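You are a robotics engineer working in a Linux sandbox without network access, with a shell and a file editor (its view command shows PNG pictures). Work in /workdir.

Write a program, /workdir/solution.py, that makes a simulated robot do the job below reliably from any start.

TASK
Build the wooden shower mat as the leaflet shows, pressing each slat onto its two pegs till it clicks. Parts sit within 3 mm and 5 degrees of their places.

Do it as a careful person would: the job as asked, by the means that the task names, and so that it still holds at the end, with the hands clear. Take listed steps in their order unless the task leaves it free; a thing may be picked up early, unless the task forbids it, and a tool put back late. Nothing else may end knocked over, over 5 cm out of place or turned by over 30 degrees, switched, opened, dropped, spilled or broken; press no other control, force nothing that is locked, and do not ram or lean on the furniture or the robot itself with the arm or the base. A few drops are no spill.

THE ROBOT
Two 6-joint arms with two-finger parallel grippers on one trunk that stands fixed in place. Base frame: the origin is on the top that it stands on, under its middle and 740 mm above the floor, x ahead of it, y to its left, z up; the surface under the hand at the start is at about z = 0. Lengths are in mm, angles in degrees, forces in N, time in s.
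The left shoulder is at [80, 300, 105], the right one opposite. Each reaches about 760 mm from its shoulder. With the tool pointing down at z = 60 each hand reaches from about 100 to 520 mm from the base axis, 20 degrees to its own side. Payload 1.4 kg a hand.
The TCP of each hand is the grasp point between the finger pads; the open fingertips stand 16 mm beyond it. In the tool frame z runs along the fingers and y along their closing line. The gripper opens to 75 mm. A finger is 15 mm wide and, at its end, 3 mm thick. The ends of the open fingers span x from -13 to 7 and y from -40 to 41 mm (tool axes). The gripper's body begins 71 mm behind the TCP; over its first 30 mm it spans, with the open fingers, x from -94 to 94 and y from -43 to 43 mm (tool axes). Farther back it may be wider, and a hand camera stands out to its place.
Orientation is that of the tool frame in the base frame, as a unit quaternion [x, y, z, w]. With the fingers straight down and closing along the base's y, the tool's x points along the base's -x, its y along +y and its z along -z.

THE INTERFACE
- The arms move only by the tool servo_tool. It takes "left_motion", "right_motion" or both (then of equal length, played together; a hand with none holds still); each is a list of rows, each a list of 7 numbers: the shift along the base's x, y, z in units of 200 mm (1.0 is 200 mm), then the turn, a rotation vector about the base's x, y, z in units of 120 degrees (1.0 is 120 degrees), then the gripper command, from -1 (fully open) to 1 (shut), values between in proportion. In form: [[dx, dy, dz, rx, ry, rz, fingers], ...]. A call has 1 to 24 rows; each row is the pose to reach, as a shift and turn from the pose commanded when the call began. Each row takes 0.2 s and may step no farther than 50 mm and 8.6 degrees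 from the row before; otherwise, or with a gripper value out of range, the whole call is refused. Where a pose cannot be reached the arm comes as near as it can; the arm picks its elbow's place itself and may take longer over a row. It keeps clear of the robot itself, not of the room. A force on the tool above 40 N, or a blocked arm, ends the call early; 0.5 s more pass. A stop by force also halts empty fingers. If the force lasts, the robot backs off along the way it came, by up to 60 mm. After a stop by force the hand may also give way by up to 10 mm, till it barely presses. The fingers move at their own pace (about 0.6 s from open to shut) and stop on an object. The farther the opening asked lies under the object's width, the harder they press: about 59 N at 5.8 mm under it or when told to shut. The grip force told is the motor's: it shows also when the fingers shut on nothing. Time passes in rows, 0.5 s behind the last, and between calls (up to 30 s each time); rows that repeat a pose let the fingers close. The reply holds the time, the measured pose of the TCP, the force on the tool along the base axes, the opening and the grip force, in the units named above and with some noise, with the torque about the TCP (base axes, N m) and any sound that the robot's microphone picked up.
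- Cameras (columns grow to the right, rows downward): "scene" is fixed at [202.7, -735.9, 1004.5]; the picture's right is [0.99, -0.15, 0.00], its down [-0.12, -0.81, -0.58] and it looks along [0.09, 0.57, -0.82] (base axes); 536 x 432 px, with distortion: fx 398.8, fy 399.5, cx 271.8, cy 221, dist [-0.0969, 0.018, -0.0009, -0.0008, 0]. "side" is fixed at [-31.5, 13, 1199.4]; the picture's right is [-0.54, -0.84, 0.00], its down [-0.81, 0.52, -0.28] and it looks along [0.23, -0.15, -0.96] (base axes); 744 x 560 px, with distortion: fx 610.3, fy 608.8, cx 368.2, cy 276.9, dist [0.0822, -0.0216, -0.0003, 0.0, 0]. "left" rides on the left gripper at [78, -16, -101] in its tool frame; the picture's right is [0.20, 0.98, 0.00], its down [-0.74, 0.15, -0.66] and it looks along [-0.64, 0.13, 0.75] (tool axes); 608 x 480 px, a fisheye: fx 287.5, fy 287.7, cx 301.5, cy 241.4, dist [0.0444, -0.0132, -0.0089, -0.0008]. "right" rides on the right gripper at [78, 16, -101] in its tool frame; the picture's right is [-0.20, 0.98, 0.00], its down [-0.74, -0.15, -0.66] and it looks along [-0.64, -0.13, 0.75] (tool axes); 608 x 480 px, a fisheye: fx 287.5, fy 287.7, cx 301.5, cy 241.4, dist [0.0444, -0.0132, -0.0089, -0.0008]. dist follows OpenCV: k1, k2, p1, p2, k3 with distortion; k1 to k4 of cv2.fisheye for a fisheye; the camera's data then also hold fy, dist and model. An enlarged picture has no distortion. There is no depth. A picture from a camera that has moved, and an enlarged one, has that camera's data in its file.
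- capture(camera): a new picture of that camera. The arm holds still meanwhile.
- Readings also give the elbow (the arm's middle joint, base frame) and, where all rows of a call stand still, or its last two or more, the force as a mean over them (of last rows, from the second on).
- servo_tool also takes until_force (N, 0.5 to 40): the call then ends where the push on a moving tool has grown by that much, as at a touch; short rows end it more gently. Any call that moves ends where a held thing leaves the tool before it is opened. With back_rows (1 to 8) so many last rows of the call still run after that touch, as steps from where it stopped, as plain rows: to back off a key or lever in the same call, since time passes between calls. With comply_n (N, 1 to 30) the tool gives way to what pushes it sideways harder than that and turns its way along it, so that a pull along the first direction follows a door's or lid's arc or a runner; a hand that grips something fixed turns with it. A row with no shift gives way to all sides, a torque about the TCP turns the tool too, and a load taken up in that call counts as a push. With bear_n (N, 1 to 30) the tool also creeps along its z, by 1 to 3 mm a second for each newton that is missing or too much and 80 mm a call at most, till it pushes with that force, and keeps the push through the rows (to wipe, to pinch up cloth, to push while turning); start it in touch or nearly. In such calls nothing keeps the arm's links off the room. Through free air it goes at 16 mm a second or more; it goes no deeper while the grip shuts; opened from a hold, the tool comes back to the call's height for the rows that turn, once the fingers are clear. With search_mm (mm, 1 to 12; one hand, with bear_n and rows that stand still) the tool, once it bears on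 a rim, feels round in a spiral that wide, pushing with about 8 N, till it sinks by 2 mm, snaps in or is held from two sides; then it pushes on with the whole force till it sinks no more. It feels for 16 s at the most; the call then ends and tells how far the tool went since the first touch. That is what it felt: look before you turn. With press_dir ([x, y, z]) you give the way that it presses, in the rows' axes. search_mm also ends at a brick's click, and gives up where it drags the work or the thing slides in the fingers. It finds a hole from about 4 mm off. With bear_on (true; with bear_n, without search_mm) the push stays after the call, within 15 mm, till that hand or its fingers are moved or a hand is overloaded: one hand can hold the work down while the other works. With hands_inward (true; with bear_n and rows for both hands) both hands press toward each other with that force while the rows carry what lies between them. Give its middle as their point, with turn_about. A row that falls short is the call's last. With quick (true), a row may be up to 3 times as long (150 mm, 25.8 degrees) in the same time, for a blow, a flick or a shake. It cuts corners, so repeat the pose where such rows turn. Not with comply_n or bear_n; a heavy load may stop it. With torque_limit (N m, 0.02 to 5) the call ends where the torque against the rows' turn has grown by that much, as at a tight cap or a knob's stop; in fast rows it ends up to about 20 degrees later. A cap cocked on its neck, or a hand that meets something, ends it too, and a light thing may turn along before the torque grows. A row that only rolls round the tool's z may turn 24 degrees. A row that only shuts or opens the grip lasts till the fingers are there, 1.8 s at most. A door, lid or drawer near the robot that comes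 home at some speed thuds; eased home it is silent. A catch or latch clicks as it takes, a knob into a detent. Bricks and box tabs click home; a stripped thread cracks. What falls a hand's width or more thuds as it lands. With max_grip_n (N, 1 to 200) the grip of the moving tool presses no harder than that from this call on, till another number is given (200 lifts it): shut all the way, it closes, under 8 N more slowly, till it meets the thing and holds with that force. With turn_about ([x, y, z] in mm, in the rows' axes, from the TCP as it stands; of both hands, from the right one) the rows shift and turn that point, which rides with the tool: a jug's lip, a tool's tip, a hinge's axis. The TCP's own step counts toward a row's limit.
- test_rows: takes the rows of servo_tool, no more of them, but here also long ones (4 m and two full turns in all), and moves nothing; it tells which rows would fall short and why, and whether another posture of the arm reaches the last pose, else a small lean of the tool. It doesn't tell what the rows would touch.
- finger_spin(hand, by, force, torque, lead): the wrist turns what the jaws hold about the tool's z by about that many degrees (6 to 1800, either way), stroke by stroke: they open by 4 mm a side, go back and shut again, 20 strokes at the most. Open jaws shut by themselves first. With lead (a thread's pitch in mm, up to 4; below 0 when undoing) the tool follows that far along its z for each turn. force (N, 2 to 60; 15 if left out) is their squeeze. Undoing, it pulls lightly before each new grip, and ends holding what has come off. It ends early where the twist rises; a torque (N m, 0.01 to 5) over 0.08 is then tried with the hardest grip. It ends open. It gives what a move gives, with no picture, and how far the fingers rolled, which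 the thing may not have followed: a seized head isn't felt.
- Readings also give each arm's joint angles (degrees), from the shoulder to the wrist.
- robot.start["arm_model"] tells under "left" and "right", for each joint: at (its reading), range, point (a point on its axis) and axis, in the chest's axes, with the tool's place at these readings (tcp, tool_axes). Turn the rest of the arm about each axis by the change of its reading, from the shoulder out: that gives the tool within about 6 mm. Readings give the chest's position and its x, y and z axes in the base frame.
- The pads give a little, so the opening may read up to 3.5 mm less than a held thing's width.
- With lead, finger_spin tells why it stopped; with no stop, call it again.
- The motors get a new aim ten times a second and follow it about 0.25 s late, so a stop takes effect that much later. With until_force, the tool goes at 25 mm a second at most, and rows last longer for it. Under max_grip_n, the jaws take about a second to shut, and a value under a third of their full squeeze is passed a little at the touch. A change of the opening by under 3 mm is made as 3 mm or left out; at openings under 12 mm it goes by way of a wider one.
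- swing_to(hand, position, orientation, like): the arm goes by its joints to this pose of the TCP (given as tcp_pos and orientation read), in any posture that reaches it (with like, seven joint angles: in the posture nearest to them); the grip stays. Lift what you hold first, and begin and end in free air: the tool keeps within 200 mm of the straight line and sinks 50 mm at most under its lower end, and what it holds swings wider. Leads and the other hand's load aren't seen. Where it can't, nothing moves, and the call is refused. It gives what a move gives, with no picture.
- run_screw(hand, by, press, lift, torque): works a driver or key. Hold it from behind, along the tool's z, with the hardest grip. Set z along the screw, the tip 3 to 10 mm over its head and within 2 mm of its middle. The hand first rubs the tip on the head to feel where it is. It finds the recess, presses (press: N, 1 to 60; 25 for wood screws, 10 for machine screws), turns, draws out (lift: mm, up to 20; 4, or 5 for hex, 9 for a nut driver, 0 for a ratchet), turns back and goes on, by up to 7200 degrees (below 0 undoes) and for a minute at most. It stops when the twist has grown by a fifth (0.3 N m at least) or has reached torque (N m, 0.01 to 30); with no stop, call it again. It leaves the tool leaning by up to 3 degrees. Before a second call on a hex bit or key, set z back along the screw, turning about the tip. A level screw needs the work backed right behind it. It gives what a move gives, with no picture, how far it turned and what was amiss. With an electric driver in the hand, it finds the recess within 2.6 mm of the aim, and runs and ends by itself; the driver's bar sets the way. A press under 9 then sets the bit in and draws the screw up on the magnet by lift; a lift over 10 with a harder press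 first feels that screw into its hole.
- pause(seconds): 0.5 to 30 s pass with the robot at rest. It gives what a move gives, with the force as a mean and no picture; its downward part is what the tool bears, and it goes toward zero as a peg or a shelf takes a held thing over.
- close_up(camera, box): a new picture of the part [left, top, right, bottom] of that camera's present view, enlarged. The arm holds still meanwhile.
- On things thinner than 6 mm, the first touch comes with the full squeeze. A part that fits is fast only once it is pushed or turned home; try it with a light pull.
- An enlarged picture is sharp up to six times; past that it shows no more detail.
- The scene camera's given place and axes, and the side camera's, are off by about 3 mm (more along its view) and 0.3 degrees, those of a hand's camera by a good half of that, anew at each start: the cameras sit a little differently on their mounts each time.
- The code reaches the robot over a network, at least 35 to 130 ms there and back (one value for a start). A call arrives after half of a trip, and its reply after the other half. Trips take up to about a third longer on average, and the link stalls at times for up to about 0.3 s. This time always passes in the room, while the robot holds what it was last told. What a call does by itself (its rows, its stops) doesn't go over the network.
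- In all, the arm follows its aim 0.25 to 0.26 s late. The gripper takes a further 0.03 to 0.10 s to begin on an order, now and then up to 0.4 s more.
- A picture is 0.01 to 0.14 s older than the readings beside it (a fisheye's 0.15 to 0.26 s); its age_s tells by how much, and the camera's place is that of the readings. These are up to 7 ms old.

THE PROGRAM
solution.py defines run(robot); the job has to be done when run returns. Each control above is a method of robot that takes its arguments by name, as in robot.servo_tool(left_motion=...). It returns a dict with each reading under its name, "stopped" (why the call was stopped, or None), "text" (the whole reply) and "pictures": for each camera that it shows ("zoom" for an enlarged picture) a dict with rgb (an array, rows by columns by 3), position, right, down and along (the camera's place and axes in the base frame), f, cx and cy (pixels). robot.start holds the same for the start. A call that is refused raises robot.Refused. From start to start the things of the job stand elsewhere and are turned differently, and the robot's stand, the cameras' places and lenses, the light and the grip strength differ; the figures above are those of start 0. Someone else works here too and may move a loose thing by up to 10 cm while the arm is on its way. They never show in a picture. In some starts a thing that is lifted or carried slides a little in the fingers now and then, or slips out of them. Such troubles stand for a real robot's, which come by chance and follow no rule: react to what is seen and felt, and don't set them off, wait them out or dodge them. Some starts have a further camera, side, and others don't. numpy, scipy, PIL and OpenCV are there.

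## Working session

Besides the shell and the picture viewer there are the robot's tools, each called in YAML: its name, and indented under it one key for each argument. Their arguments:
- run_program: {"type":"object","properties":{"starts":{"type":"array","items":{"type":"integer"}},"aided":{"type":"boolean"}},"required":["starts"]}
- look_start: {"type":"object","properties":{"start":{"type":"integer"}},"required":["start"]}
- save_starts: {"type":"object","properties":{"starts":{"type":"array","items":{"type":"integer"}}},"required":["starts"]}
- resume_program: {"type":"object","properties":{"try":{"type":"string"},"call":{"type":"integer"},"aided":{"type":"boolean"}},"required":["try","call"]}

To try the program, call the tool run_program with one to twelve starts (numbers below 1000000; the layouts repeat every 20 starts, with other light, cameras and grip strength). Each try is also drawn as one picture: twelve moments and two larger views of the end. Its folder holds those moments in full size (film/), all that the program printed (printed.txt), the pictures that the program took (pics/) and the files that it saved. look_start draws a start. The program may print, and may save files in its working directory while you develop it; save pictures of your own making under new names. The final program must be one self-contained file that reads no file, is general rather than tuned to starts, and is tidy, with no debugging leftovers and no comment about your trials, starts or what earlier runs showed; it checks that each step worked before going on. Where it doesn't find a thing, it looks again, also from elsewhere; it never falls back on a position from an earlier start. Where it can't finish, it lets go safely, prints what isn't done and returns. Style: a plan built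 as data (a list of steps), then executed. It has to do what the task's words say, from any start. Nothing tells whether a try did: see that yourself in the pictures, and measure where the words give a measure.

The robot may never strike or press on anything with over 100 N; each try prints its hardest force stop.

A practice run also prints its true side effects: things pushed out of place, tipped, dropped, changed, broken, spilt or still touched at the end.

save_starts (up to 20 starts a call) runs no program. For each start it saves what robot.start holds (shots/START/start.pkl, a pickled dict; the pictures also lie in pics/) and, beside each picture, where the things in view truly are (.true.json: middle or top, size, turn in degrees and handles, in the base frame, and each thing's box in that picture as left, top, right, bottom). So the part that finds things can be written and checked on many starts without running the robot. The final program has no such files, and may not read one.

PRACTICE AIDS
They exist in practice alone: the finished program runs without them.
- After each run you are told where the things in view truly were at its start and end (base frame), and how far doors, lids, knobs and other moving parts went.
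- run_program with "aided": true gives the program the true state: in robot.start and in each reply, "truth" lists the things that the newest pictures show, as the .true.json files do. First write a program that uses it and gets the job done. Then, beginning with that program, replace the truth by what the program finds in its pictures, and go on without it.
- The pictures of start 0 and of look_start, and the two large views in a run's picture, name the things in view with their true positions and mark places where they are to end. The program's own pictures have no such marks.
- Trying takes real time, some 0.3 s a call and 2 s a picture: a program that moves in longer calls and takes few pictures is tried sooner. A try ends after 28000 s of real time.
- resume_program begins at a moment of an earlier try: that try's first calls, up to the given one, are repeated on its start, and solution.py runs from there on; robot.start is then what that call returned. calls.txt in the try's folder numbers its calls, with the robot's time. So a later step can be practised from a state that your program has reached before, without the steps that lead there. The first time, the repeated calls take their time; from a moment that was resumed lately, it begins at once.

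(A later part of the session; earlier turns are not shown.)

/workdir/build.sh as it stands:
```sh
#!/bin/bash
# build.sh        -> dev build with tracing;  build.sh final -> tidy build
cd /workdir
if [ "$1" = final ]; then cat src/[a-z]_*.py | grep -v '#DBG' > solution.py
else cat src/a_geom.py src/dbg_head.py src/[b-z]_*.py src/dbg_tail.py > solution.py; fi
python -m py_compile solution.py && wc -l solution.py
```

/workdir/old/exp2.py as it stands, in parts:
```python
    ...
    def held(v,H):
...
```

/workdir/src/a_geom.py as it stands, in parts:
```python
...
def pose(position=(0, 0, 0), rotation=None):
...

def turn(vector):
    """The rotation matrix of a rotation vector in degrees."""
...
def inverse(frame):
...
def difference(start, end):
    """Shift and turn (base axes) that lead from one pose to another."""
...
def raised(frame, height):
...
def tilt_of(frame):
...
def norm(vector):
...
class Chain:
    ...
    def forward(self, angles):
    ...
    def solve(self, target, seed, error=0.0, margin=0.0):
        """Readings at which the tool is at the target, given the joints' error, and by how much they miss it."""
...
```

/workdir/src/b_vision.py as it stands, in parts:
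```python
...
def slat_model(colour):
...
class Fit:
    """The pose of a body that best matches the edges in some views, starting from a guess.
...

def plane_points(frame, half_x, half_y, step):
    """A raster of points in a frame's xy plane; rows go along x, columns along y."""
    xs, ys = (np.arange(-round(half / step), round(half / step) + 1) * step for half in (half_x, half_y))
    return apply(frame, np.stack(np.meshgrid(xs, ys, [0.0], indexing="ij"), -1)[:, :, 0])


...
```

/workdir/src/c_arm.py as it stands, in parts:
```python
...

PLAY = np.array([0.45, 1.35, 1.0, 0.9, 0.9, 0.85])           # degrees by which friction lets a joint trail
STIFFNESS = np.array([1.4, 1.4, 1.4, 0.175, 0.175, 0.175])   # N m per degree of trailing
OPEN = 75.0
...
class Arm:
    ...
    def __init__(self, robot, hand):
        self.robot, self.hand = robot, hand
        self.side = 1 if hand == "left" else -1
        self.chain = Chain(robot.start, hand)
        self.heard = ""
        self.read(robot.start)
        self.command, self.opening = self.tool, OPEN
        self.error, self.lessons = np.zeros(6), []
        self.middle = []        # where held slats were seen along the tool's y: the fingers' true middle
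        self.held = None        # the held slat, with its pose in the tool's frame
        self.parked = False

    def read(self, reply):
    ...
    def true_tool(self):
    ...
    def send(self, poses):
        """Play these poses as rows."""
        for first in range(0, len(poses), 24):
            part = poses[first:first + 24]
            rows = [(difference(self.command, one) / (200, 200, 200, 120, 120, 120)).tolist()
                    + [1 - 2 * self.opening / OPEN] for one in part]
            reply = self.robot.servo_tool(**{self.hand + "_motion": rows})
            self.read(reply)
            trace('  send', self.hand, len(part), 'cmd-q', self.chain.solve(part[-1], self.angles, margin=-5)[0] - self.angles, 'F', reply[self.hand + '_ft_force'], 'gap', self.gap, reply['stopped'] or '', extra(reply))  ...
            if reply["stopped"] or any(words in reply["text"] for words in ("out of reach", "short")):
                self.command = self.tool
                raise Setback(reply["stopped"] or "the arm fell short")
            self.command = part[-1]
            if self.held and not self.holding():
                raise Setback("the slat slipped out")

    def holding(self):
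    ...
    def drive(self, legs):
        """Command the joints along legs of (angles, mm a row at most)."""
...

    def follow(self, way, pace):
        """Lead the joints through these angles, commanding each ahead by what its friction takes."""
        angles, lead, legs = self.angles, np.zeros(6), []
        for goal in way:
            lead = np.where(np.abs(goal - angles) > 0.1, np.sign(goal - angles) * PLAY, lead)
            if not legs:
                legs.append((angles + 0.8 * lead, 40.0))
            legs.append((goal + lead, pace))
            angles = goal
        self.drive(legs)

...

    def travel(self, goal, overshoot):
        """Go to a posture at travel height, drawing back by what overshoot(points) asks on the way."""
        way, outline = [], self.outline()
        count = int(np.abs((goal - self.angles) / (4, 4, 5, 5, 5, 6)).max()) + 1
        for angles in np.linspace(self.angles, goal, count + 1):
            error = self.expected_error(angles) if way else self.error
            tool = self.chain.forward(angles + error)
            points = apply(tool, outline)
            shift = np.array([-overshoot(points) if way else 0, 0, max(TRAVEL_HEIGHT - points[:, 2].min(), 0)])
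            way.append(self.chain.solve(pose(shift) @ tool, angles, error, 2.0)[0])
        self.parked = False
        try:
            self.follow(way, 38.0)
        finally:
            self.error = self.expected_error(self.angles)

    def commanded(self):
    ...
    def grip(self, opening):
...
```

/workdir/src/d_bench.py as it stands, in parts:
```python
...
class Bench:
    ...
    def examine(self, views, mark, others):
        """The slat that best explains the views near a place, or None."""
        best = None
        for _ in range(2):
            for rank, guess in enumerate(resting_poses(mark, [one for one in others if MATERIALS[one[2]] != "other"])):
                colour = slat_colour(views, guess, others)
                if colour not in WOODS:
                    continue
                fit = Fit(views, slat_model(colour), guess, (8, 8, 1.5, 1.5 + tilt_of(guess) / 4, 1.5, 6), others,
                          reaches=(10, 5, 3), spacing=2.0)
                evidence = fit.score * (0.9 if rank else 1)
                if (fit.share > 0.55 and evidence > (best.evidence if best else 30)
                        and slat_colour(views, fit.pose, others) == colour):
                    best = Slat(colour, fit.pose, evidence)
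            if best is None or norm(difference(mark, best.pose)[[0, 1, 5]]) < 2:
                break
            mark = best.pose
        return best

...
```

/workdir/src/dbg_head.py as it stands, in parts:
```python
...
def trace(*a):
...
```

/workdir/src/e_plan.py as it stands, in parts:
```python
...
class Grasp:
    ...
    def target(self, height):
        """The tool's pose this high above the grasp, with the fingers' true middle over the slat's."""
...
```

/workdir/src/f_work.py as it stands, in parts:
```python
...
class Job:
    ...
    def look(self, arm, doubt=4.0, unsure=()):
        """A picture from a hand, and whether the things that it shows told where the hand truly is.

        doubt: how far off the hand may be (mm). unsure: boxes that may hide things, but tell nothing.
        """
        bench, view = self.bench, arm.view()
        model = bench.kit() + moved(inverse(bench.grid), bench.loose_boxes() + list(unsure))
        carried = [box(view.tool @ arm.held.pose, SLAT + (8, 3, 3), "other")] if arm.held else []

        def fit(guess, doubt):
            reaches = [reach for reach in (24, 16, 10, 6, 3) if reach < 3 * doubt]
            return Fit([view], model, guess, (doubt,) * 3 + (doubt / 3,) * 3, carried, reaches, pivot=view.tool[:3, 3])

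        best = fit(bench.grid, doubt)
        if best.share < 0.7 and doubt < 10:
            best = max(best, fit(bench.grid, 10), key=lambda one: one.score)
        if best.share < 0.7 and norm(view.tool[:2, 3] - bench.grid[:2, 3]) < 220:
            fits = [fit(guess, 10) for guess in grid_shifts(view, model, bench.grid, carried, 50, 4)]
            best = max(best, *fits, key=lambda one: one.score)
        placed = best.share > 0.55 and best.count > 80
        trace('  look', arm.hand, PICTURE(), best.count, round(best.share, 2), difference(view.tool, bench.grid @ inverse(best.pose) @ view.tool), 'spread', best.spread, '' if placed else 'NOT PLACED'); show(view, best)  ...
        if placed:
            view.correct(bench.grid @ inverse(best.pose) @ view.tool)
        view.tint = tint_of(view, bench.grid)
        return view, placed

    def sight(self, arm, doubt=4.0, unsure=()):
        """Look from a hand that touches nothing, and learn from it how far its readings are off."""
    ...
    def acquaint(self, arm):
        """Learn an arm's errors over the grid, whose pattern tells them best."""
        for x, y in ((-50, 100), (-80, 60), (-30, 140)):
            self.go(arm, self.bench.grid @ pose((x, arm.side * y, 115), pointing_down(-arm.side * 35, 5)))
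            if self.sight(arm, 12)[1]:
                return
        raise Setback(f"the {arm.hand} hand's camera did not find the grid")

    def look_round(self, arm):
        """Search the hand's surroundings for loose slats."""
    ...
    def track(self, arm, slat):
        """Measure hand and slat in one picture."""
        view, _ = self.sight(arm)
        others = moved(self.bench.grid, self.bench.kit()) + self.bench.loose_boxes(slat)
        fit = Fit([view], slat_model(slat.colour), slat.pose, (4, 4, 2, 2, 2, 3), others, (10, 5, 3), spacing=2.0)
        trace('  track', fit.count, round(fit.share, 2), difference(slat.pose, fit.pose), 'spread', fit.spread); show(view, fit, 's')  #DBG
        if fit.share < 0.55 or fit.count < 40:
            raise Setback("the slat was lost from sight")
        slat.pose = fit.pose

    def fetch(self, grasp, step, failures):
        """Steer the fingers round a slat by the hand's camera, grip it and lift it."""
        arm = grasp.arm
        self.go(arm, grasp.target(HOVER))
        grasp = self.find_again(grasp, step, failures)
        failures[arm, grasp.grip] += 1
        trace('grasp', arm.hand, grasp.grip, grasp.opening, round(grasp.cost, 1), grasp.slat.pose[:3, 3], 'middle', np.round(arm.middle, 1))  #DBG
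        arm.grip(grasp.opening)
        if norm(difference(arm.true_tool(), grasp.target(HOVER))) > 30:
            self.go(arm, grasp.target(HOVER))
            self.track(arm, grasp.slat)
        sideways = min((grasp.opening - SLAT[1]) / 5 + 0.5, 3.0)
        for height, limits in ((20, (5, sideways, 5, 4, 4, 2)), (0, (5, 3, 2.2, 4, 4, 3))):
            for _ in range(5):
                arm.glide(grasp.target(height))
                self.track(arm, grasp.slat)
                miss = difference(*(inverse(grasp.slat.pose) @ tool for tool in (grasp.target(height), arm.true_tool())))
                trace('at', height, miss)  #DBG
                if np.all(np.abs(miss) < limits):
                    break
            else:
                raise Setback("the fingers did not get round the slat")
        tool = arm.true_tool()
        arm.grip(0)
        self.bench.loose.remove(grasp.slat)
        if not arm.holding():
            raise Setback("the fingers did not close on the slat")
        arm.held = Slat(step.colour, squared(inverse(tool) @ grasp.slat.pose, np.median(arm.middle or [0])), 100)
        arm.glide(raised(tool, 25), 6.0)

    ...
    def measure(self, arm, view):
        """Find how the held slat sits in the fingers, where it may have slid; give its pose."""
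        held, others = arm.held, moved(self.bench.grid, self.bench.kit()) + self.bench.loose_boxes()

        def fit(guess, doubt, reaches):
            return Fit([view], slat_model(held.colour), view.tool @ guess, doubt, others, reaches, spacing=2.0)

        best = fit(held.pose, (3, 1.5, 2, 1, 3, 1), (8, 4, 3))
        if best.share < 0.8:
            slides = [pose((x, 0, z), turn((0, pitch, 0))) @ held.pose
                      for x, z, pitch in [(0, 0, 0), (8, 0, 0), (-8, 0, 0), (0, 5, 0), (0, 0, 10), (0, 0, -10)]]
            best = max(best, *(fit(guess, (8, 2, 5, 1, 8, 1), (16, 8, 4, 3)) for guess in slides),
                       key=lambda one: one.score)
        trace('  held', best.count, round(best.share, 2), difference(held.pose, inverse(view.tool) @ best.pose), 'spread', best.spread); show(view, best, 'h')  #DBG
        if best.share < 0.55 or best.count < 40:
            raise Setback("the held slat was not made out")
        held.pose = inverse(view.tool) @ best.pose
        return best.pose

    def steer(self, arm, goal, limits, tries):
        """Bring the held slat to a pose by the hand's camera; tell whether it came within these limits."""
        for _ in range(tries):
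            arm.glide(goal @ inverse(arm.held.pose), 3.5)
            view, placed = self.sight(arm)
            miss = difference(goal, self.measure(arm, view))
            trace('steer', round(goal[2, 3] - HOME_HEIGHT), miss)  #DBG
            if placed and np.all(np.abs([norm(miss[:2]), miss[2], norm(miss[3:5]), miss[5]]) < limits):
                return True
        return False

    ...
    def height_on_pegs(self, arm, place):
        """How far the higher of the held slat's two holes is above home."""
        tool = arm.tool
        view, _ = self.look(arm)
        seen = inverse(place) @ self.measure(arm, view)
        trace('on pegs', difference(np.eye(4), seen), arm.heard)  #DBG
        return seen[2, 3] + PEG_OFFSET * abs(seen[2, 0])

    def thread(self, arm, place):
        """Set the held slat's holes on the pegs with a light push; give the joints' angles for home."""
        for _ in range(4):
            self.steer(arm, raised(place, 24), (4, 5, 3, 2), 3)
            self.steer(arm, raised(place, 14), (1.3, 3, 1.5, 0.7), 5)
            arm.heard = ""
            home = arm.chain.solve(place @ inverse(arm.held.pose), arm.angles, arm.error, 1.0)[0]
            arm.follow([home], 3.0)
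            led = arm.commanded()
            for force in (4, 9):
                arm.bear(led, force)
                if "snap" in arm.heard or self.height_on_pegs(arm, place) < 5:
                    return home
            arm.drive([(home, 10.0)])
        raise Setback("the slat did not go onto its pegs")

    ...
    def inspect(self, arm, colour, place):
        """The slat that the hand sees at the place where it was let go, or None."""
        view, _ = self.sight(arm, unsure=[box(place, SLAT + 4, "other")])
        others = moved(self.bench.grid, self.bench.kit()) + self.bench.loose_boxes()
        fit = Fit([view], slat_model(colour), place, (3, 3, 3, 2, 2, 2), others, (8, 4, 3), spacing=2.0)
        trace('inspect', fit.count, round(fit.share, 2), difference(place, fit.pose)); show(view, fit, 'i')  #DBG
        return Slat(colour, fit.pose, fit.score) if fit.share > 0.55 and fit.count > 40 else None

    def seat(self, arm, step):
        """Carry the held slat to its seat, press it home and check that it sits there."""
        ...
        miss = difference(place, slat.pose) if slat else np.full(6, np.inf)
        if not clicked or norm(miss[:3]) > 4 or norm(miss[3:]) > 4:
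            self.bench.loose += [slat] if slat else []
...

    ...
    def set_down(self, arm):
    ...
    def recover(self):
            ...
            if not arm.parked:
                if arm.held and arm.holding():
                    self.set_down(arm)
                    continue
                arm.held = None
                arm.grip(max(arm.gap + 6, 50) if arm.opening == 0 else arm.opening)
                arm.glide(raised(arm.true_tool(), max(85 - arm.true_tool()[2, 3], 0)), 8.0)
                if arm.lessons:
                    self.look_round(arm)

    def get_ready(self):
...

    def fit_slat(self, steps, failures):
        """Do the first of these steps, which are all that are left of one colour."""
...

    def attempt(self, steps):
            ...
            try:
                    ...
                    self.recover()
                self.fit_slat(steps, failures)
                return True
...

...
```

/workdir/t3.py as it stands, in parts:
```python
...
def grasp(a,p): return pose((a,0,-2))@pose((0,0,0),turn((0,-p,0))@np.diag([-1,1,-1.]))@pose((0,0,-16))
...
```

View /workdir/v/a.png

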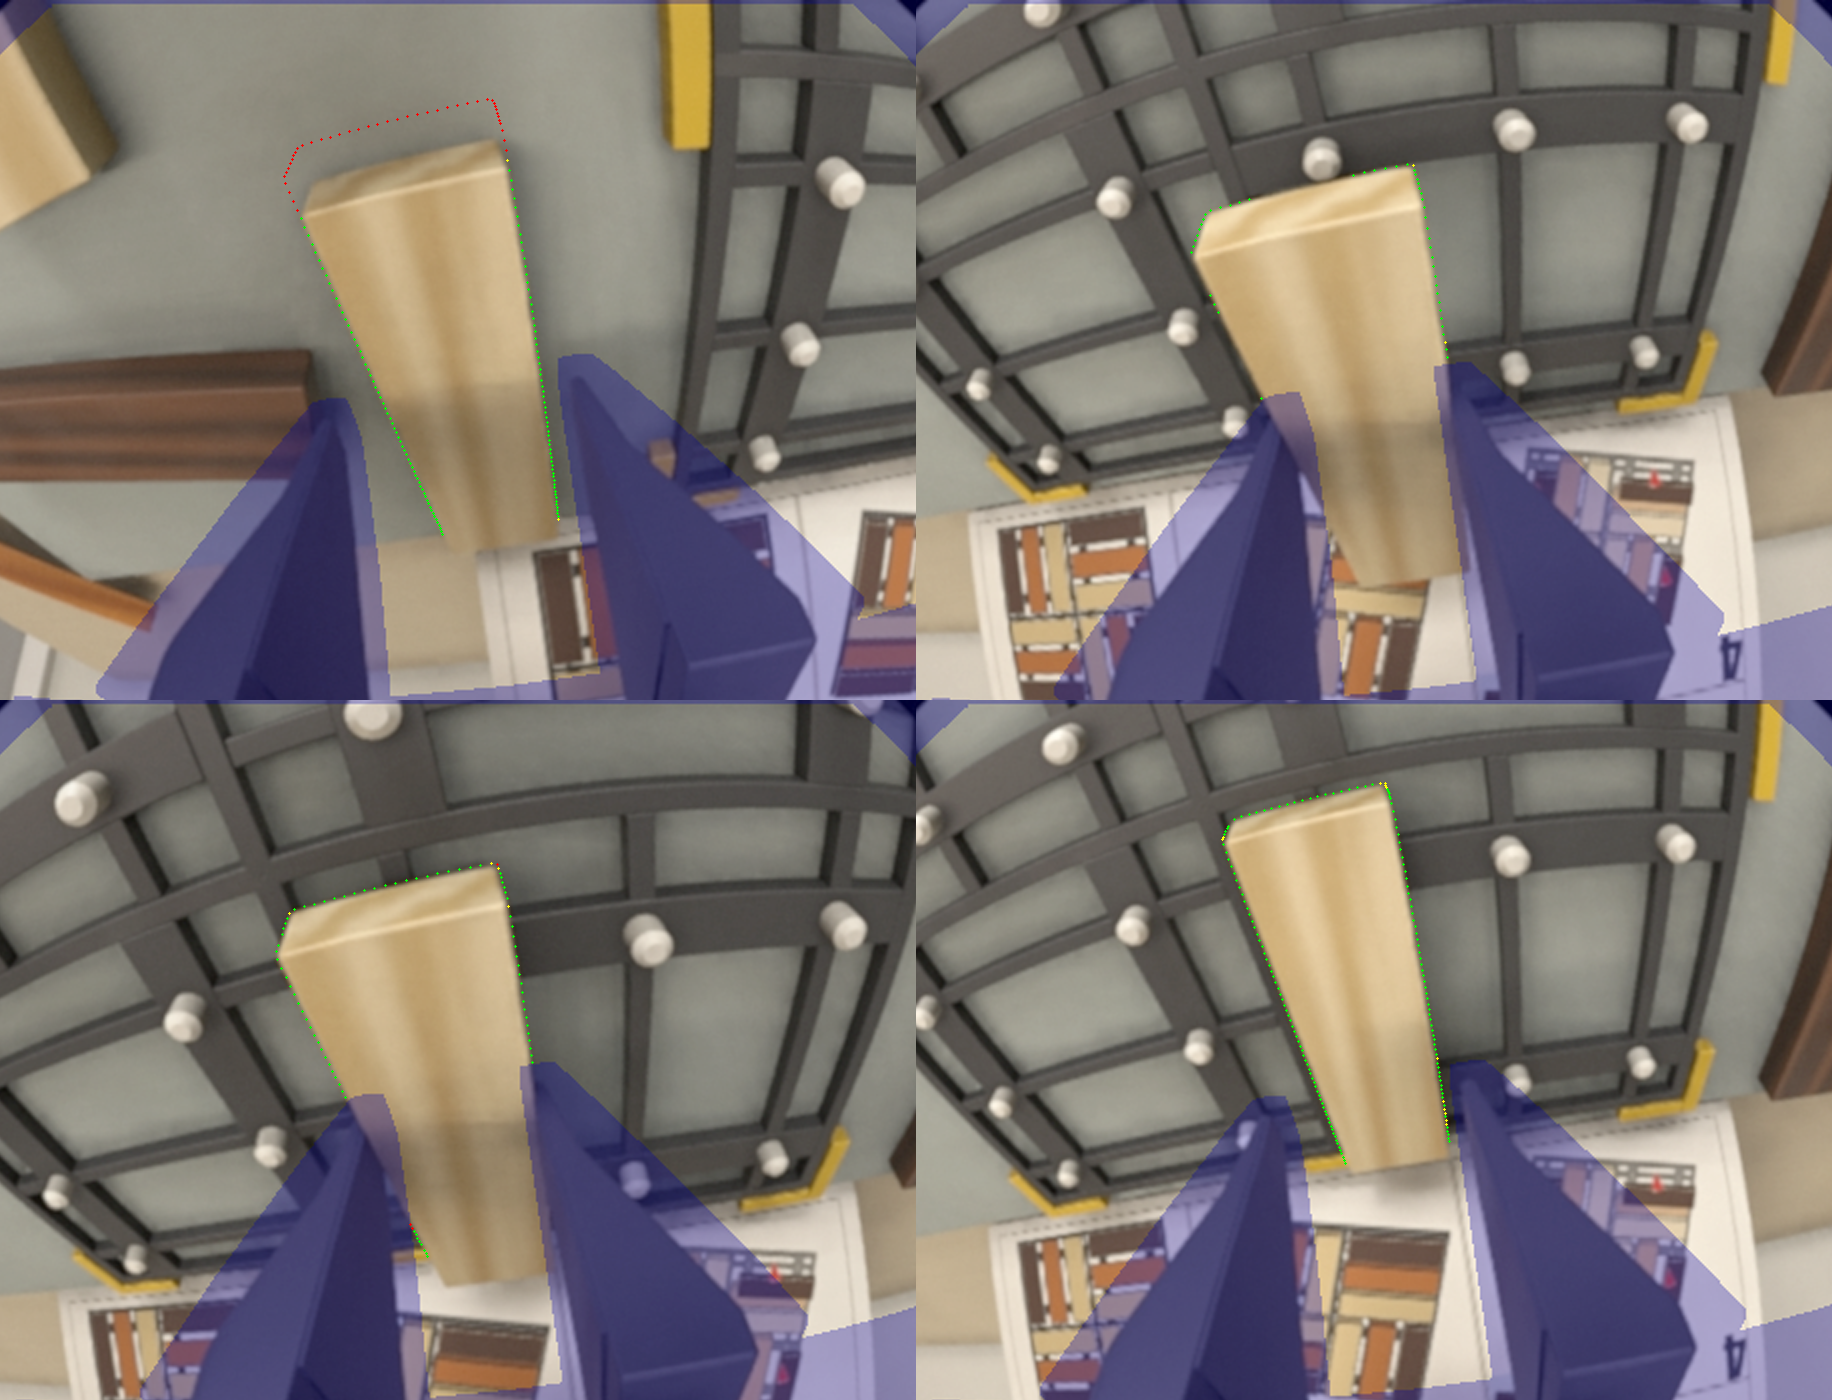

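```bash
cd /workdir && cat > sub.py <<'E'
def sub(f,a,b):
    f='/workdir/src/'+f; s=open(f).read(); assert s.count(a)==1,(f,a,s.count(a)); open(f,'w').write(s.replace(a,b))
def between(f,a,z,b):
    f='/workdir/src/'+f; s=open(f).read(); assert s.count(a)==1,(f,a,s.count(a)); i=s.index(a); j=s.index(z,i+1); open(f,'w').write(s[:i]+b+s[j:])
E
python - <<'E'
import sys; sys.path.insert(0,'/workdir')
from sub import *
sub('c_arm.py','PLAY = np.array([0.45, 1.35, 1.0, 0.9, 0.9, 0.85])           # degrees by which friction lets a joint trail\n',
'''PLAY = np.array([0.4, 1.4, 0.95, 1.1, 0.9, 0.85])            # degrees by which friction lets a joint trail
JERK = np.array([0.18, 0.25, 0.25, 0.25, 0.15, 0.18])        # degrees by which a moved joint misses, as it sticks and slips
SLACK = np.array([1.0, 1.0, 2.0, 1.3, 1.3, 0.7])             # errors of the tool that matter alike (mm, degrees)
''')
sub('c_arm.py','''        self.error, self.lessons''','''        self.play, self.sag = PLAY, np.zeros(6)     # half the width of each joint's friction band, and its middle
        self.adrift = False     # after a stop the commanded pose is known only roughly
        self.error, self.lessons''')
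sub('c_arm.py','''                self.command = self.tool
''','''                self.command, self.adrift = self.tool, True
''')
between('c_arm.py','    def follow(','    def travel(','''    def feel(self):
        """Rock all joints to and fro in free air: they trail alike both ways, which shows what is commanded."""
        middle, trails = self.commanded(), []
        for sense in (1, -1):
            self.drive([(middle + sense * (1.2 + 2 * PLAY) * (1, 1, -1, 1, 1, 1), 10.0)])
            trails.append(self.commanded() - self.angles)
        self.command = self.chain.forward(self.commanded() - np.mean(trails, axis=0) + self.sag)
        self.adrift = False

    def follow(self, way, pace):
        """Lead the joints through these angles, commanding each ahead by what its friction takes."""
        angles, lead, legs = self.angles, np.zeros(6), []
        for goal in way:
            lead = np.where(np.abs(goal - angles) > 0.05, np.sign(goal - angles) * self.play, lead)
            if not legs:
                legs.append((angles + self.sag + 0.8 * lead, 40.0))
            legs.append((goal + self.sag + lead, pace))
            angles = goal
        self.drive(legs)

    def step_toward(self, target):
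        """The change of angles that gets nearest to a target, leaving still the joints whose jerk would spoil it."""
        jacobian = self.chain.jacobian(self.angles + self.error)[1] / SLACK[:, None]
        miss = jacobian @ (self.chain.solve(target, self.angles, self.error, 1.0)[0] - self.angles)
        choices = []
        for moving in itertools.product((0, 1), repeat=6):
            step = np.linalg.lstsq(jacobian * moving, miss, rcond=None)[0] * moving
            choices.append((norm(jacobian @ step - miss) ** 2 + norm(jacobian * JERK * moving) ** 2, step))
        return min(choices, key=lambda choice: choice[0])[1]

    def glide(self, target, pace=4.0, tries=1):
        """A short straight move of the true tool in free air, corrected by the readings."""
        for _ in range(tries):
            step = self.step_toward(target)
            if not step.any():
                break
            goal = self.angles + step
            self.follow([goal], pace)
            short = (goal - self.angles) * (step != 0)
            self.sag = np.clip(self.sag + 0.35 * short, -0.6 * PLAY, 0.6 * PLAY)
            self.play = np.clip(self.play + 0.25 * short * np.sign(step), 0.6 * PLAY, 1.7 * PLAY)
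            trace('    step', step, 'short', short, 'miss', difference(target, self.true_tool()), 'sag', self.sag, 'play', self.play)  #DBG

''')
sub('b_vision.py','def plane_points(','''def fit_slat(views, colour, guess, doubt, others, reaches):
    """The best fit of a slat near a guess; if it matches only in part, it is tried farther along its axis."""
    fits = [Fit(views, slat_model(colour), guess, doubt, others, reaches, spacing=2.0)]
    shifts = (0, -8, 8, -16, 16, -26, 26) if 0.4 < fits[0].share < 0.9 else (0,)
    fits += [Fit(views, slat_model(colour), fits[0].pose @ pose((shift, 0, 0)), doubt, others, reaches, spacing=2.0)
             for shift in shifts[1:]]
    return max(zip(fits, shifts), key=lambda choice: choice[0].score * (1 - abs(choice[1]) / 200))[0]


def plane_points(''')
sub('d_bench.py','''                fit = Fit(views, slat_model(colour), guess, (8, 8, 1.5, 1.5 + tilt_of(guess) / 4, 1.5, 6), others,
                          reaches=(10, 5, 3), spacing=2.0)
''','''                fit = fit_slat(views, colour, guess, (8, 8, 1.5, 1.5 + tilt_of(guess) / 4, 1.5, 6), others, (10, 5, 3))
''')
sub('f_work.py','fit = Fit([view], slat_model(slat.colour), slat.pose, (4, 4, 2, 2, 2, 3), others, (10, 5, 3), spacing=2.0)','fit = fit_slat([view], slat.colour, slat.pose, (4, 4, 2, 2, 2, 3), others, (10, 5, 3))')
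sub('f_work.py','return Fit([view], slat_model(held.colour), view.tool @ guess, doubt, others, reaches, spacing=2.0)','return fit_slat([view], held.colour, view.tool @ guess, doubt, others, reaches)')
sub('f_work.py','[(0, 0, 0), (8, 0, 0), (-8, 0, 0), (0, 5, 0), (0, 0, 10), (0, 0, -10)]','[(0, 0, 0), (0, 5, 0), (0, 0, 10), (0, 0, -10)]')
sub('f_work.py','fit = Fit([view], slat_model(colour), place, (3, 3, 3, 2, 2, 2), others, (8, 4, 3), spacing=2.0)','fit = fit_slat([view], colour, place, (3, 3, 3, 2, 2, 2), others, (8, 4, 3))')
sub('f_work.py','''            if self.sight(arm, 12)[1]:''','''            if arm.adrift:
                arm.feel()
            if self.sight(arm, 12)[1]:''')
sub('f_work.py','arm.glide(grasp.target(height))','arm.glide(grasp.target(height), tries=3)')
sub('f_work.py','(0, (5, 3, 2.2, 4, 4, 3))','(0, (6, 3.5, 2.8, 4, 4, 3))')
sub('f_work.py','arm.glide(goal @ inverse(arm.held.pose), 3.5)','arm.glide(goal @ inverse(arm.held.pose), 3.5, tries=4)')
sub('f_work.py','''        tool = arm.tool
        view, _ = self.look(arm)''','''        view, _ = self.look(arm)''')
sub('f_work.py','''            arm.follow([home], 3.0)
            led = arm.commanded()
            for force in (4, 9):''','''            arm.follow([arm.angles + arm.step_toward(raised(place, 6) @ inverse(arm.held.pose))], 3.0)
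            led = arm.commanded()
            for force in (5, 10):''')
sub('f_work.py','(1.3, 3, 1.5, 0.7), 5)','(1.3, 3.5, 2, 0.8), 4)')
sub('f_work.py','norm(miss[:3]) > 4 or norm(miss[3:]) > 4','norm(miss[:2]) > 4 or abs(miss[2]) > 6 or norm(miss[3:]) > 4')
sub('f_work.py','''                if arm.held and arm.holding():
                    self.set_down(arm)
                    continue
                arm.held = None
                arm.grip(max(arm.gap + 6, 50) if arm.opening == 0 else arm.opening)
                arm.glide(raised(arm.true_tool(), max(85 - arm.true_tool()[2, 3], 0)), 8.0)
                if arm.lessons:
                    self.look_round(arm)
''','''                if not (arm.held and arm.holding()):
                    arm.held = None
                    arm.grip(arm.opening or max(arm.gap + 6, 50))
                arm.glide(raised(arm.true_tool(), max(90 - arm.true_tool()[2, 3], 0)), 8.0)
                if arm.lessons and not arm.held:
                    self.look_round(arm)
                if arm.lessons and arm.adrift:
                    self.acquaint(arm)
                if arm.held:
                    self.set_down(arm)
''')
sub('f_work.py','def fit_slat(self','def perform(self')
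sub('f_work.py','self.fit_slat(steps','self.perform(steps')
sub('f_work.py',''' for x, z, pitch in [(0, 0, 0), (0, 5, 0), (0, 0, 10), (0, 0, -10)]]''',''' for z, pitch in ((0, 0), (5, 0), (0, 10), (0, -10))]''')
sub('f_work.py','pose((x, 0, z), turn((0, pitch, 0))) @ held.pose\n                     ','pose((0, 0, z), turn((0, pitch, 0))) @ held.pose')
E
./build.sh; grep -n "slides" src/f_work.py
cat > tr.sh <<'E'
#!/bin/bash
# tr.sh RUN : one line per slat
python - "$@" <<'P'
import sys,re
for run in sys.argv[1:]:
    print('==',run); line=''
    for l in open(f'/workdir/runs/{run}/trace.txt'):
        n=l[:4].strip(); t=l[5:].rstrip(); nums=lambda s:[float(x) for x in re.findall(r'-?\d+\.?\d*',s)]
        if t.startswith('grasp'): line+=f"{n} {t[6]}{t[t.index('('):t.index(')')+1].replace(' ','')}{t[t.index(')')+2:t.index(')')+4]} "
        elif t.startswith('at '): line+='a' if t.startswith('at 20') else 'g'
        elif t.startswith('steer'): v=nums(t); line+=(' s' if v[0]>20 else f' {(v[1]**2+v[2]**2)**.5:.1f}')
        elif t.startswith('on pegs'): v=nums(t); line+=f' P({v[0]:.0f},{v[1]:.0f},{v[2]:.0f})'
        elif t.startswith('pressed'): line+=' F'+t[8:]
        elif t.startswith('inspect'): v=nums(t); line+=f' I({v[1]},{(v[2]**2+v[3]**2)**.5:.1f},{v[4]:.1f})'
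        elif 'NOT PLACED' in t: line+=f' NP{n}'
        elif t.startswith('  held'):
            v=nums(t)
            if v[1]<0.8 or max(map(abs,v[2:8]))>3: line+=f' H{n}({v[0]:.0f},{v[1]}:{v[2]:.0f},{v[4]:.0f},{v[6]:.0f})'
        elif t.startswith('SETBACK'): print(line,'!!',n,t[8:70]); line=''
        elif t.startswith('DONE'): print(line,t[18:21],t.split('=')[2][0]); line=''
        elif t.startswith('real'): print(line,n,t)
P
E
chmod +x tr.sh; ./tr.sh 011_start0 | cut -c1-200
```

```text
1421 solution.py
229:            slides = [pose((0, 0, z), turn((0, pitch, 0))) @ held.pose for z, pitch in ((0, 0), (5, 0), (0, 10), (0, -10))]
230:            best = max(best, *(fit(guess, (8, 2, 5, 1, 8, 1), (16, 8, 4, 3)) for guess in slides),
== 011_start0
18 r(0,15)58 aag H29(49,1.0:-8,0,-1) s s s 0.5 0.8 0.9 0.7 0.6 P(-0,0,2) F24 snap I(1.0,1.5,3.5) cre 0
61 l(0,0)58 ag H71(118,0.96:-1,5,-0) s 0.2 P(1,0,2) F27 snap I(1.0,0.1,1.6) cre 1
90 l(0,8)58 ag s 3.2 2.3 2.0 1.8 1.0 P(0,1,1) F20 snap I(1.0,0.6,1.3) cre 2
125 r(0,0)58 ag s s 2.3 1.9 1.0 P(-1,0,2) F20 snap I(0.84,0.3,2.2) cre 3
157 r(-26,22)58 agg H168(81,0.92:-1,-2,-5) s s 3.8 4.4 1.7 0.4 P(-0,0,2) F24 snap I(0.83,0.8,1.2) ora 3
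194 r(26,-8)58 ag s 1.8 1.3 3.7 1.7 3.5 P(-2,-3,10) P(-2,-3,10) s 2.2 1.6 2.0 1.7 1.7 P(0,0,2) F16 snap I(0.94,0.6,2.7) ora 2
246 l(13,0)58 ag s 1.0 P(-1,-0,3) F27 snap I(0.99,0.4,1.9) ora 1
275 l(0,15)58 ag !! 283 stopped in row 6 (left hand): the held thing left the tool; th
288 l(-13,15)58 aaaaa !! 299 the fingers did not get round the slat
304 l(0,22)58 aggggg !! 317 the fingers did not get round the slat
322 l(13,15)58 aaaaa !! 333 the fingers did not get round the slat
338 l(-13,8)58 aag s s 4.7 2.0 1.7 2.7 4.6 P(-5,6,10) P(-5,5,10) s s s 3.9 3.6 0.5 2.5 4.8 P(-5,4,10) P(-5,4,10) s s s 4.1 1.9 1.9 2.2 2.8 P(-5,5,10) P(-5,5,10) s s s 3.6 3.1 3.1 3.7 5.9 P(-5,5,10) P(
 H437(123,1.0:-1,3,0) 4.1 I(0.99,4.6,-1.3)446 l(0,8)58 aaaaaggggg !! 467 the fingers did not get round the slat
472 l(-13,22)58 aaaaa !! 483 the fingers did not get round the slat
488 l(13,22)58 aaggggg !! 503 the fingers did not get round the slat
 504 real 939 cpu 63
```

run_program:
  starts: [0,9]

```text
start 0: the program ran to its end; ended at 1450 s after 964 calls; force stops 0; side effects: none; picture: runs/012_start0/film.png
truly, at the start (base frame, mm): cream slat middle [252.0, 167.0, 20.0], turned -14.0 degrees; cream slat middle [290.0, -336.0, 20.0], turned 0.0 degrees; cream slat middle [460.0, 378.0, 20.0], turned 31.0 degrees; cream slat middle [453.0, -260.0, 20.0], turned 0.0 degrees; orange slat middle [248.0, 352.0, 20.0], turned -131.0 degrees; orange slat middle [220.0, -240.0, 20.0], turned 171.0 degrees; orange slat middle [498.0, 277.0, 20.0], turned -178.0 degrees; orange slat middle [519.0, -506.0, 14.0], turned 30.0 degrees; brown slat middle [290.0, 246.0, 20.0], turned 0.0 degrees; brown slat middle [213.0, -481.0, 18.0], turned 173.0 degrees; brown slat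 middle [453.0, 170.0, 20.0], turned 0.0 degrees; brown slat middle [429.0, -370.0, 20.0], turned -105.0 degrees; drainage grid middle [370.0, -45.0, 20.0], turned -90.0 degrees; shower mat kit board middle [370.0, -45.0, 10.0], turned -90.0 degrees; leaflet middle [642.0, -65.0, 133.0], turned -90.0 degrees
truly, at the end (base frame, mm): cream slat middle [344.0, 31.0, 27.0], turned -90.0 degrees; cream slat middle [396.0, -121.0, 27.0], turned 90.0 degrees; cream slat middle [294.0, -71.0, 27.0], turned 0.0 degrees; cream slat middle [446.0, -19.0, 27.0], turned 0.0 degrees; orange slat middle [294.0, 31.0, 27.0], turned 90.0 degrees; orange slat middle [294.0, -121.0, 27.0], turned 180.0 degrees; orange slat middle [446.0, 31.0, 27.0], turned 180.0 degrees; orange slat middle [446.0, -121.0, 27.0], turned 90.0 degrees; brown slat middle [244.0, 31.0, 27.0], turned -90.0 degrees; brown slat middle [213.0, -483.0, 17.0], turned 175.0 degrees; brown slat middle [446.0, 81.0, 27.0], turned 0.0 degrees; brown slat middle [429.0, -370.0, 20.0], turned -105.0 degrees; tape strip middle [439.0, 810.0, 97.0], its own corners [[417.0, 797.0, 124.0], [438.0, 785.0, 124.0], [460.0, 822.0, 69.0], [439.0, 834.0, 69.0]], 73% lying open
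orange slat, far right: stopped in row 11 (right hand): the held thing left the tool; the commanded pose is now the measured one
orange slat, far right: stopped in row 9 (right hand): the held thing left the tool; the commanded pose is now the measured one
brown slat, near left: the slat did not go onto its pegs
brown slat, near left: the slat did not go onto its pegs
brown slat, near left: the slat does not sit right
brown slat, near left: the fingers did not close on the slat
brown slat, near left: the fingers did not close on the slat
brown slat, near left: the slat is not where it was seen
brown slat, near left: the slat is not where it was seen
brown slat, near left: the slat was lost from sight
Not done: brown slat, near left; brown slat, near right; brown slat, far right

start 9: the program ran to its end; ended at 970 s after 632 calls; force stops 0; side effects: none; picture: runs/012_start9/film.png
truly, at the start (base frame, mm): cream slat middle [457.0, 448.0, 17.0], turned -169.0 degrees; cream slat middle [290.0, -286.0, 20.0], turned 0.0 degrees; cream slat middle [509.0, 369.0, 20.0], turned 174.0 degrees; cream slat middle [453.0, -210.0, 20.0], turned 0.0 degrees; orange slat middle [255.0, 440.0, 19.0], turned 149.0 degrees; orange slat middle [300.0, -195.0, 20.0], turned -178.0 degrees; orange slat middle [453.0, 296.0, 20.0], turned 0.0 degrees; orange slat middle [233.0, -441.0, 15.0], turned -7.0 degrees; brown slat middle [195.0, 251.0, 19.0], turned -166.0 degrees; brown slat middle [385.0, -438.0, 18.0], turned 108.0 degrees; brown slat middle [453.0, 220.0, 20.0], turned 0.0 degrees; brown slat middle [531.0, -308.0, 20.0], turned 40.0 degrees; drainage grid middle [370.0, 5.0, 20.0], turned -90.0 degrees; shower mat kit board middle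 [370.0, 5.0, 10.0], turned -90.0 degrees; leaflet middle [640.0, 5.0, 133.0], turned -90.0 degrees
truly, at the end (base frame, mm): cream slat middle [445.0, 31.0, 27.0], turned -180.0 degrees; cream slat middle [293.0, -21.0, 27.0], turned 0.0 degrees; cream slat middle [343.0, 81.0, 27.0], turned 90.0 degrees; cream slat middle [395.0, -71.0, 27.0], turned 90.0 degrees; orange slat middle [445.0, 81.0, 27.0], turned -180.0 degrees; orange slat middle [445.0, -71.0, 27.0], turned -90.0 degrees; orange slat middle [293.0, 81.0, 27.0], turned -90.0 degrees; orange slat middle [293.0, -71.0, 27.0], turned 0.0 degrees; brown slat middle [194.0, 251.0, 19.0], turned -166.0 degrees; brown slat middle [293.0, -121.0, 27.0], turned 180.0 degrees; brown slat middle [445.0, 131.0, 27.0], turned 0.0 degrees; brown slat middle [243.0, 81.0, 27.0], turned 91.0 degrees; drainage grid middle [369.0, 5.0, 20.0], turned -90.0 degrees; shower mat kit board middle [370.0, 5.0, 10.0], turned -90.0 degrees
cream slat, near left: the arm fell short
cream slat, near left: stopped in row 5 (left hand): the held thing left the tool; the commanded pose is now the measured one
cream slat, near left: stopped in row 6 (left hand): the held thing left the tool; the commanded pose is now the measured one
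orange slat, near right: the slat did not go onto its pegs
orange slat, near right: the slat slipped out
brown slat, far right: the arm fell short
brown slat, far right: the arm fell short
brown slat, far right: the arm fell short
brown slat, far right: the arm fell short
brown slat, far right: the arm fell short
brown slat, far right: the arm fell short
brown slat, far right: the arm fell short
brown slat, far right: the arm fell short
clearing the right hand: the arm fell short
clearing the right hand: the arm fell short
Not done: brown slat, far right
```

```bash
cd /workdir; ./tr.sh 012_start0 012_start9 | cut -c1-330
```

```text
== 012_start0
18 r(0,15)58 ag s 0.8 P(-0,0,2) F20 snap I(0.99,1.2,2.9) cre 0
55 l(0,0)58 ag H68(119,0.95:-2,0,0) s 0.9 P(1,0,3) F20 snap I(0.99,0.1,1.7) cre 1
90 l(0,8)58 aggg H107(100,0.99:0,3,-2) s 1.4 1.2 P(0,0,1) F16 snap I(0.95,0.6,1.8) cre 2
133 r(0,0)58 ag s 0.8 P(-0,0,4) F16 snap I(0.85,1.1,5.2) cre 3
166 r(-26,22)58 aaaag !! 190 stopped in row 11 (right hand): the held thing left the tool; 
199 r(13,-15)58 ag !! 210 stopped in row 9 (right hand): the held thing left the tool; t
219 r(0,15)58 ag s 1.7 1.5 0.7 F12 snap I(0.87,1.1,2.0) ora 3
256 r(0,8)58 ag s 0.6 P(0,-1,4) F16 snap I(0.88,1.4,2.3) ora 2
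289 l(13,0)58 ag s 1.0 1.3 1.9 0.7 P(-1,-2,9) P(-1,-1,8) s 1.0 P(-0,4,11) P(-0,4,11) s 1.5 0.6 P(0,-0,3) F24 snap I(1.0,0.4,2.3) ora 1
373 l(0,15)58 ag s s s 6.8 3.7 0.1 H421(96,0.95:0,2,-5) 1.0 P(0,0,3) F20 snap I(0.99,0.8,2.9) ora 0
433 l(0,15)58 aag s 1.6 1.6 0.9 P(3,-2,6) P(3,-2,6) s 3.6 9.3 1.3 P(2,-1,6) P(2,-1,6) s s 1.8 2.9 2.1 2.3 P(3,-1,6) P(3,-1,6) s s 0.6 0.2 3.2 1.4 P(-1,-0,-0) F16 snap I(0.93,0.4,1.8) bro 0
576 l(0,0)58 ag H595(75,0.77:0,0,1) s H600(74,0.63:-0,0,-0) 0.9 H602(60,0.57:1,-0,-0) 1.0 H605(84,0.66:0,-4,-2) P(2,-0,5) H607(82,0.66:0,-1,-1) P(1,-0,5) H613(86,0.77:-1,6,3) s s s H623(94,0.75:-0,-1,1) 0.9 H628(69,0.57:1,-4,3) 1.2 H633(79,0.68:0,-3,3) 1.3 H637(79,0.69:1,6,-6) 1.7 H640(83,0.71:-1,-3,-2) P(1,-0,5) H642(80,0.66:-0
 1.9 I(1.0,1.1,-1.9)710 l(13,0)58 ag s 1.6 H736(87,0.78:-0,-0,0) 0.2 H741(65,0.71:0,-1,1) 3.0 3.1 P(1,4,8) H751(90,0.76:-0,-2,2) P(0,5,10) H756(99,0.84:0,3,-1) s H761(78,0.68:-0,-5,4) 0.6 H765(95,0.79:0,4,-3) 1.5 H769(80,0.69:-0,0,-0) 0.8 H772(87,0.76:-0,-4,-4) P(-1,0,5) H774(78,0.69:0,0,-1) P(-1,-0,4) H780(79,0.75:-0,5,4) s s 0
 H820(123,1.0:1,11,-7) 0.8 I(1.0,0.9,-1.8)832 l(0,8)58 ag H844(105,0.84:0,3,0) H849(91,0.71:-4,2,-1) s H854(96,0.73:0,1,-0) s H859(84,0.74:4,-4,0) 5.1 H861(73,0.62:-3,-1,2) 2.8 H864(85,0.77:4,-4,1) 5.6 H869(91,0.76:-2,-1,3) 0.5 H872(79,0.63:1,6,-2) P(-1,-0,2) F16 snap I(0.67,7.4,-0.2) !! 878 the slat does not sit right
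886 r(0,8)52 ag !! 896 the fingers did not close on the slat
901 r(0,15)52 aagg !! 916 the fingers did not close on the slat
 !! 921 the slat is not where it was seen
 !! 934 the slat is not where it was seen
947 l(26,0)47 aa !! 962 the slat was lost from sight
 964 real 3174 cpu 204
== 012_start9
20 l(-13,15)58 ag H32(83,1.0:9,-1,-1) s 1.1 P(-1,-1,3) F16 snap I(0.98,1.5,3.6) cre 0
53 l(0,15)58  !! 54 the arm fell short
63 l(-13,15)58 ag !! 74 stopped in row 5 (left hand): the held thing left the tool; th
83 l(13,15)58 ag !! 91 stopped in row 6 (left hand): the held thing left the tool; th
100 l(0,22)58 ag s 1.8 1.3 0.6 P(1,1,2) F30 snap I(0.98,0.9,1.6) cre 1
140 r(0,0)58 ag H153(100,0.98:0,-1,0) s 0.4 P(-4,-3,9) P(-4,-3,9) s 1.0 P(0,1,2) F16 snap I(0.96,0.6,1.6) cre 2
189 r(0,8)58 aag s s 0.9 P(1,-1,3) F20 snap I(1.0,0.9,3.5) cre 3
235 r(0,8)58 ag s s 1.1 1.6 1.6 2.3 P(-1,0,2) F16 snap I(0.95,0.6,0.4) ora 3
289 r(0,0)58 ag s 1.4 1.1 P(3,2,10) P(3,2,11) s 1.2 P(-2,-1,9) P(-2,-1,9) s 0.1 P(3,2,10) P(3,2,10) s 0.6 P(4,3,10) P(4,3,11) !! 360 the slat did not go onto its pegs
 H363(110,0.99:-0,3,-0) 1.8 I(1.0,3.7,-0.2)375 r(0,8)58 ag !! 385 the slat slipped out
390 r(13,8)58 ag s 1.5 1.3 0.8 P(-1,0,2) F16 snap I(1.0,1.3,1.4) ora 2
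426 l(0,8)58 ag s 0.8 P(-1,-0,6) P(-1,-0,4) F20 snap I(0.89,0.8,3.0) ora 1
461 l(0,15)58 ag s s 1.0 P(-0,0,1) F20 snap I(0.97,0.8,3.3) ora 0
501 l(0,8)58 ag H513(63,0.75:0,-1,0) s 1.0 P(0,-0,1) F20 snap I(0.83,0.6,2.4) bro 0
534 r(0,15)58 ag H546(92,0.86:2,4,0) s H556(109,0.74:8,-7,0) 12.7 H561(130,0.81:-8,5,1) 1.2 H566(120,0.75:-0,0,-0) 2.4 H571(138,0.87:1,-4,2) 2.5 H574(119,0.75:-0,5,1) P(0,1,2) F16 snap I(0.88,1.5,1.8) bro 1
584 r(13,8)58 ag s 0.7 P(2,0,2) F16 snap I(0.92,2.0,0.4) bro 2
 !! 614 the arm fell short
 !! 618 the arm fell short
 !! 620 the arm fell short
 !! 622 the arm fell short
 !! 624 the arm fell short
 !! 626 the arm fell short
 !! 628 the arm fell short
 !! 630 the arm fell short
 632 real 2094 cpu 109
```

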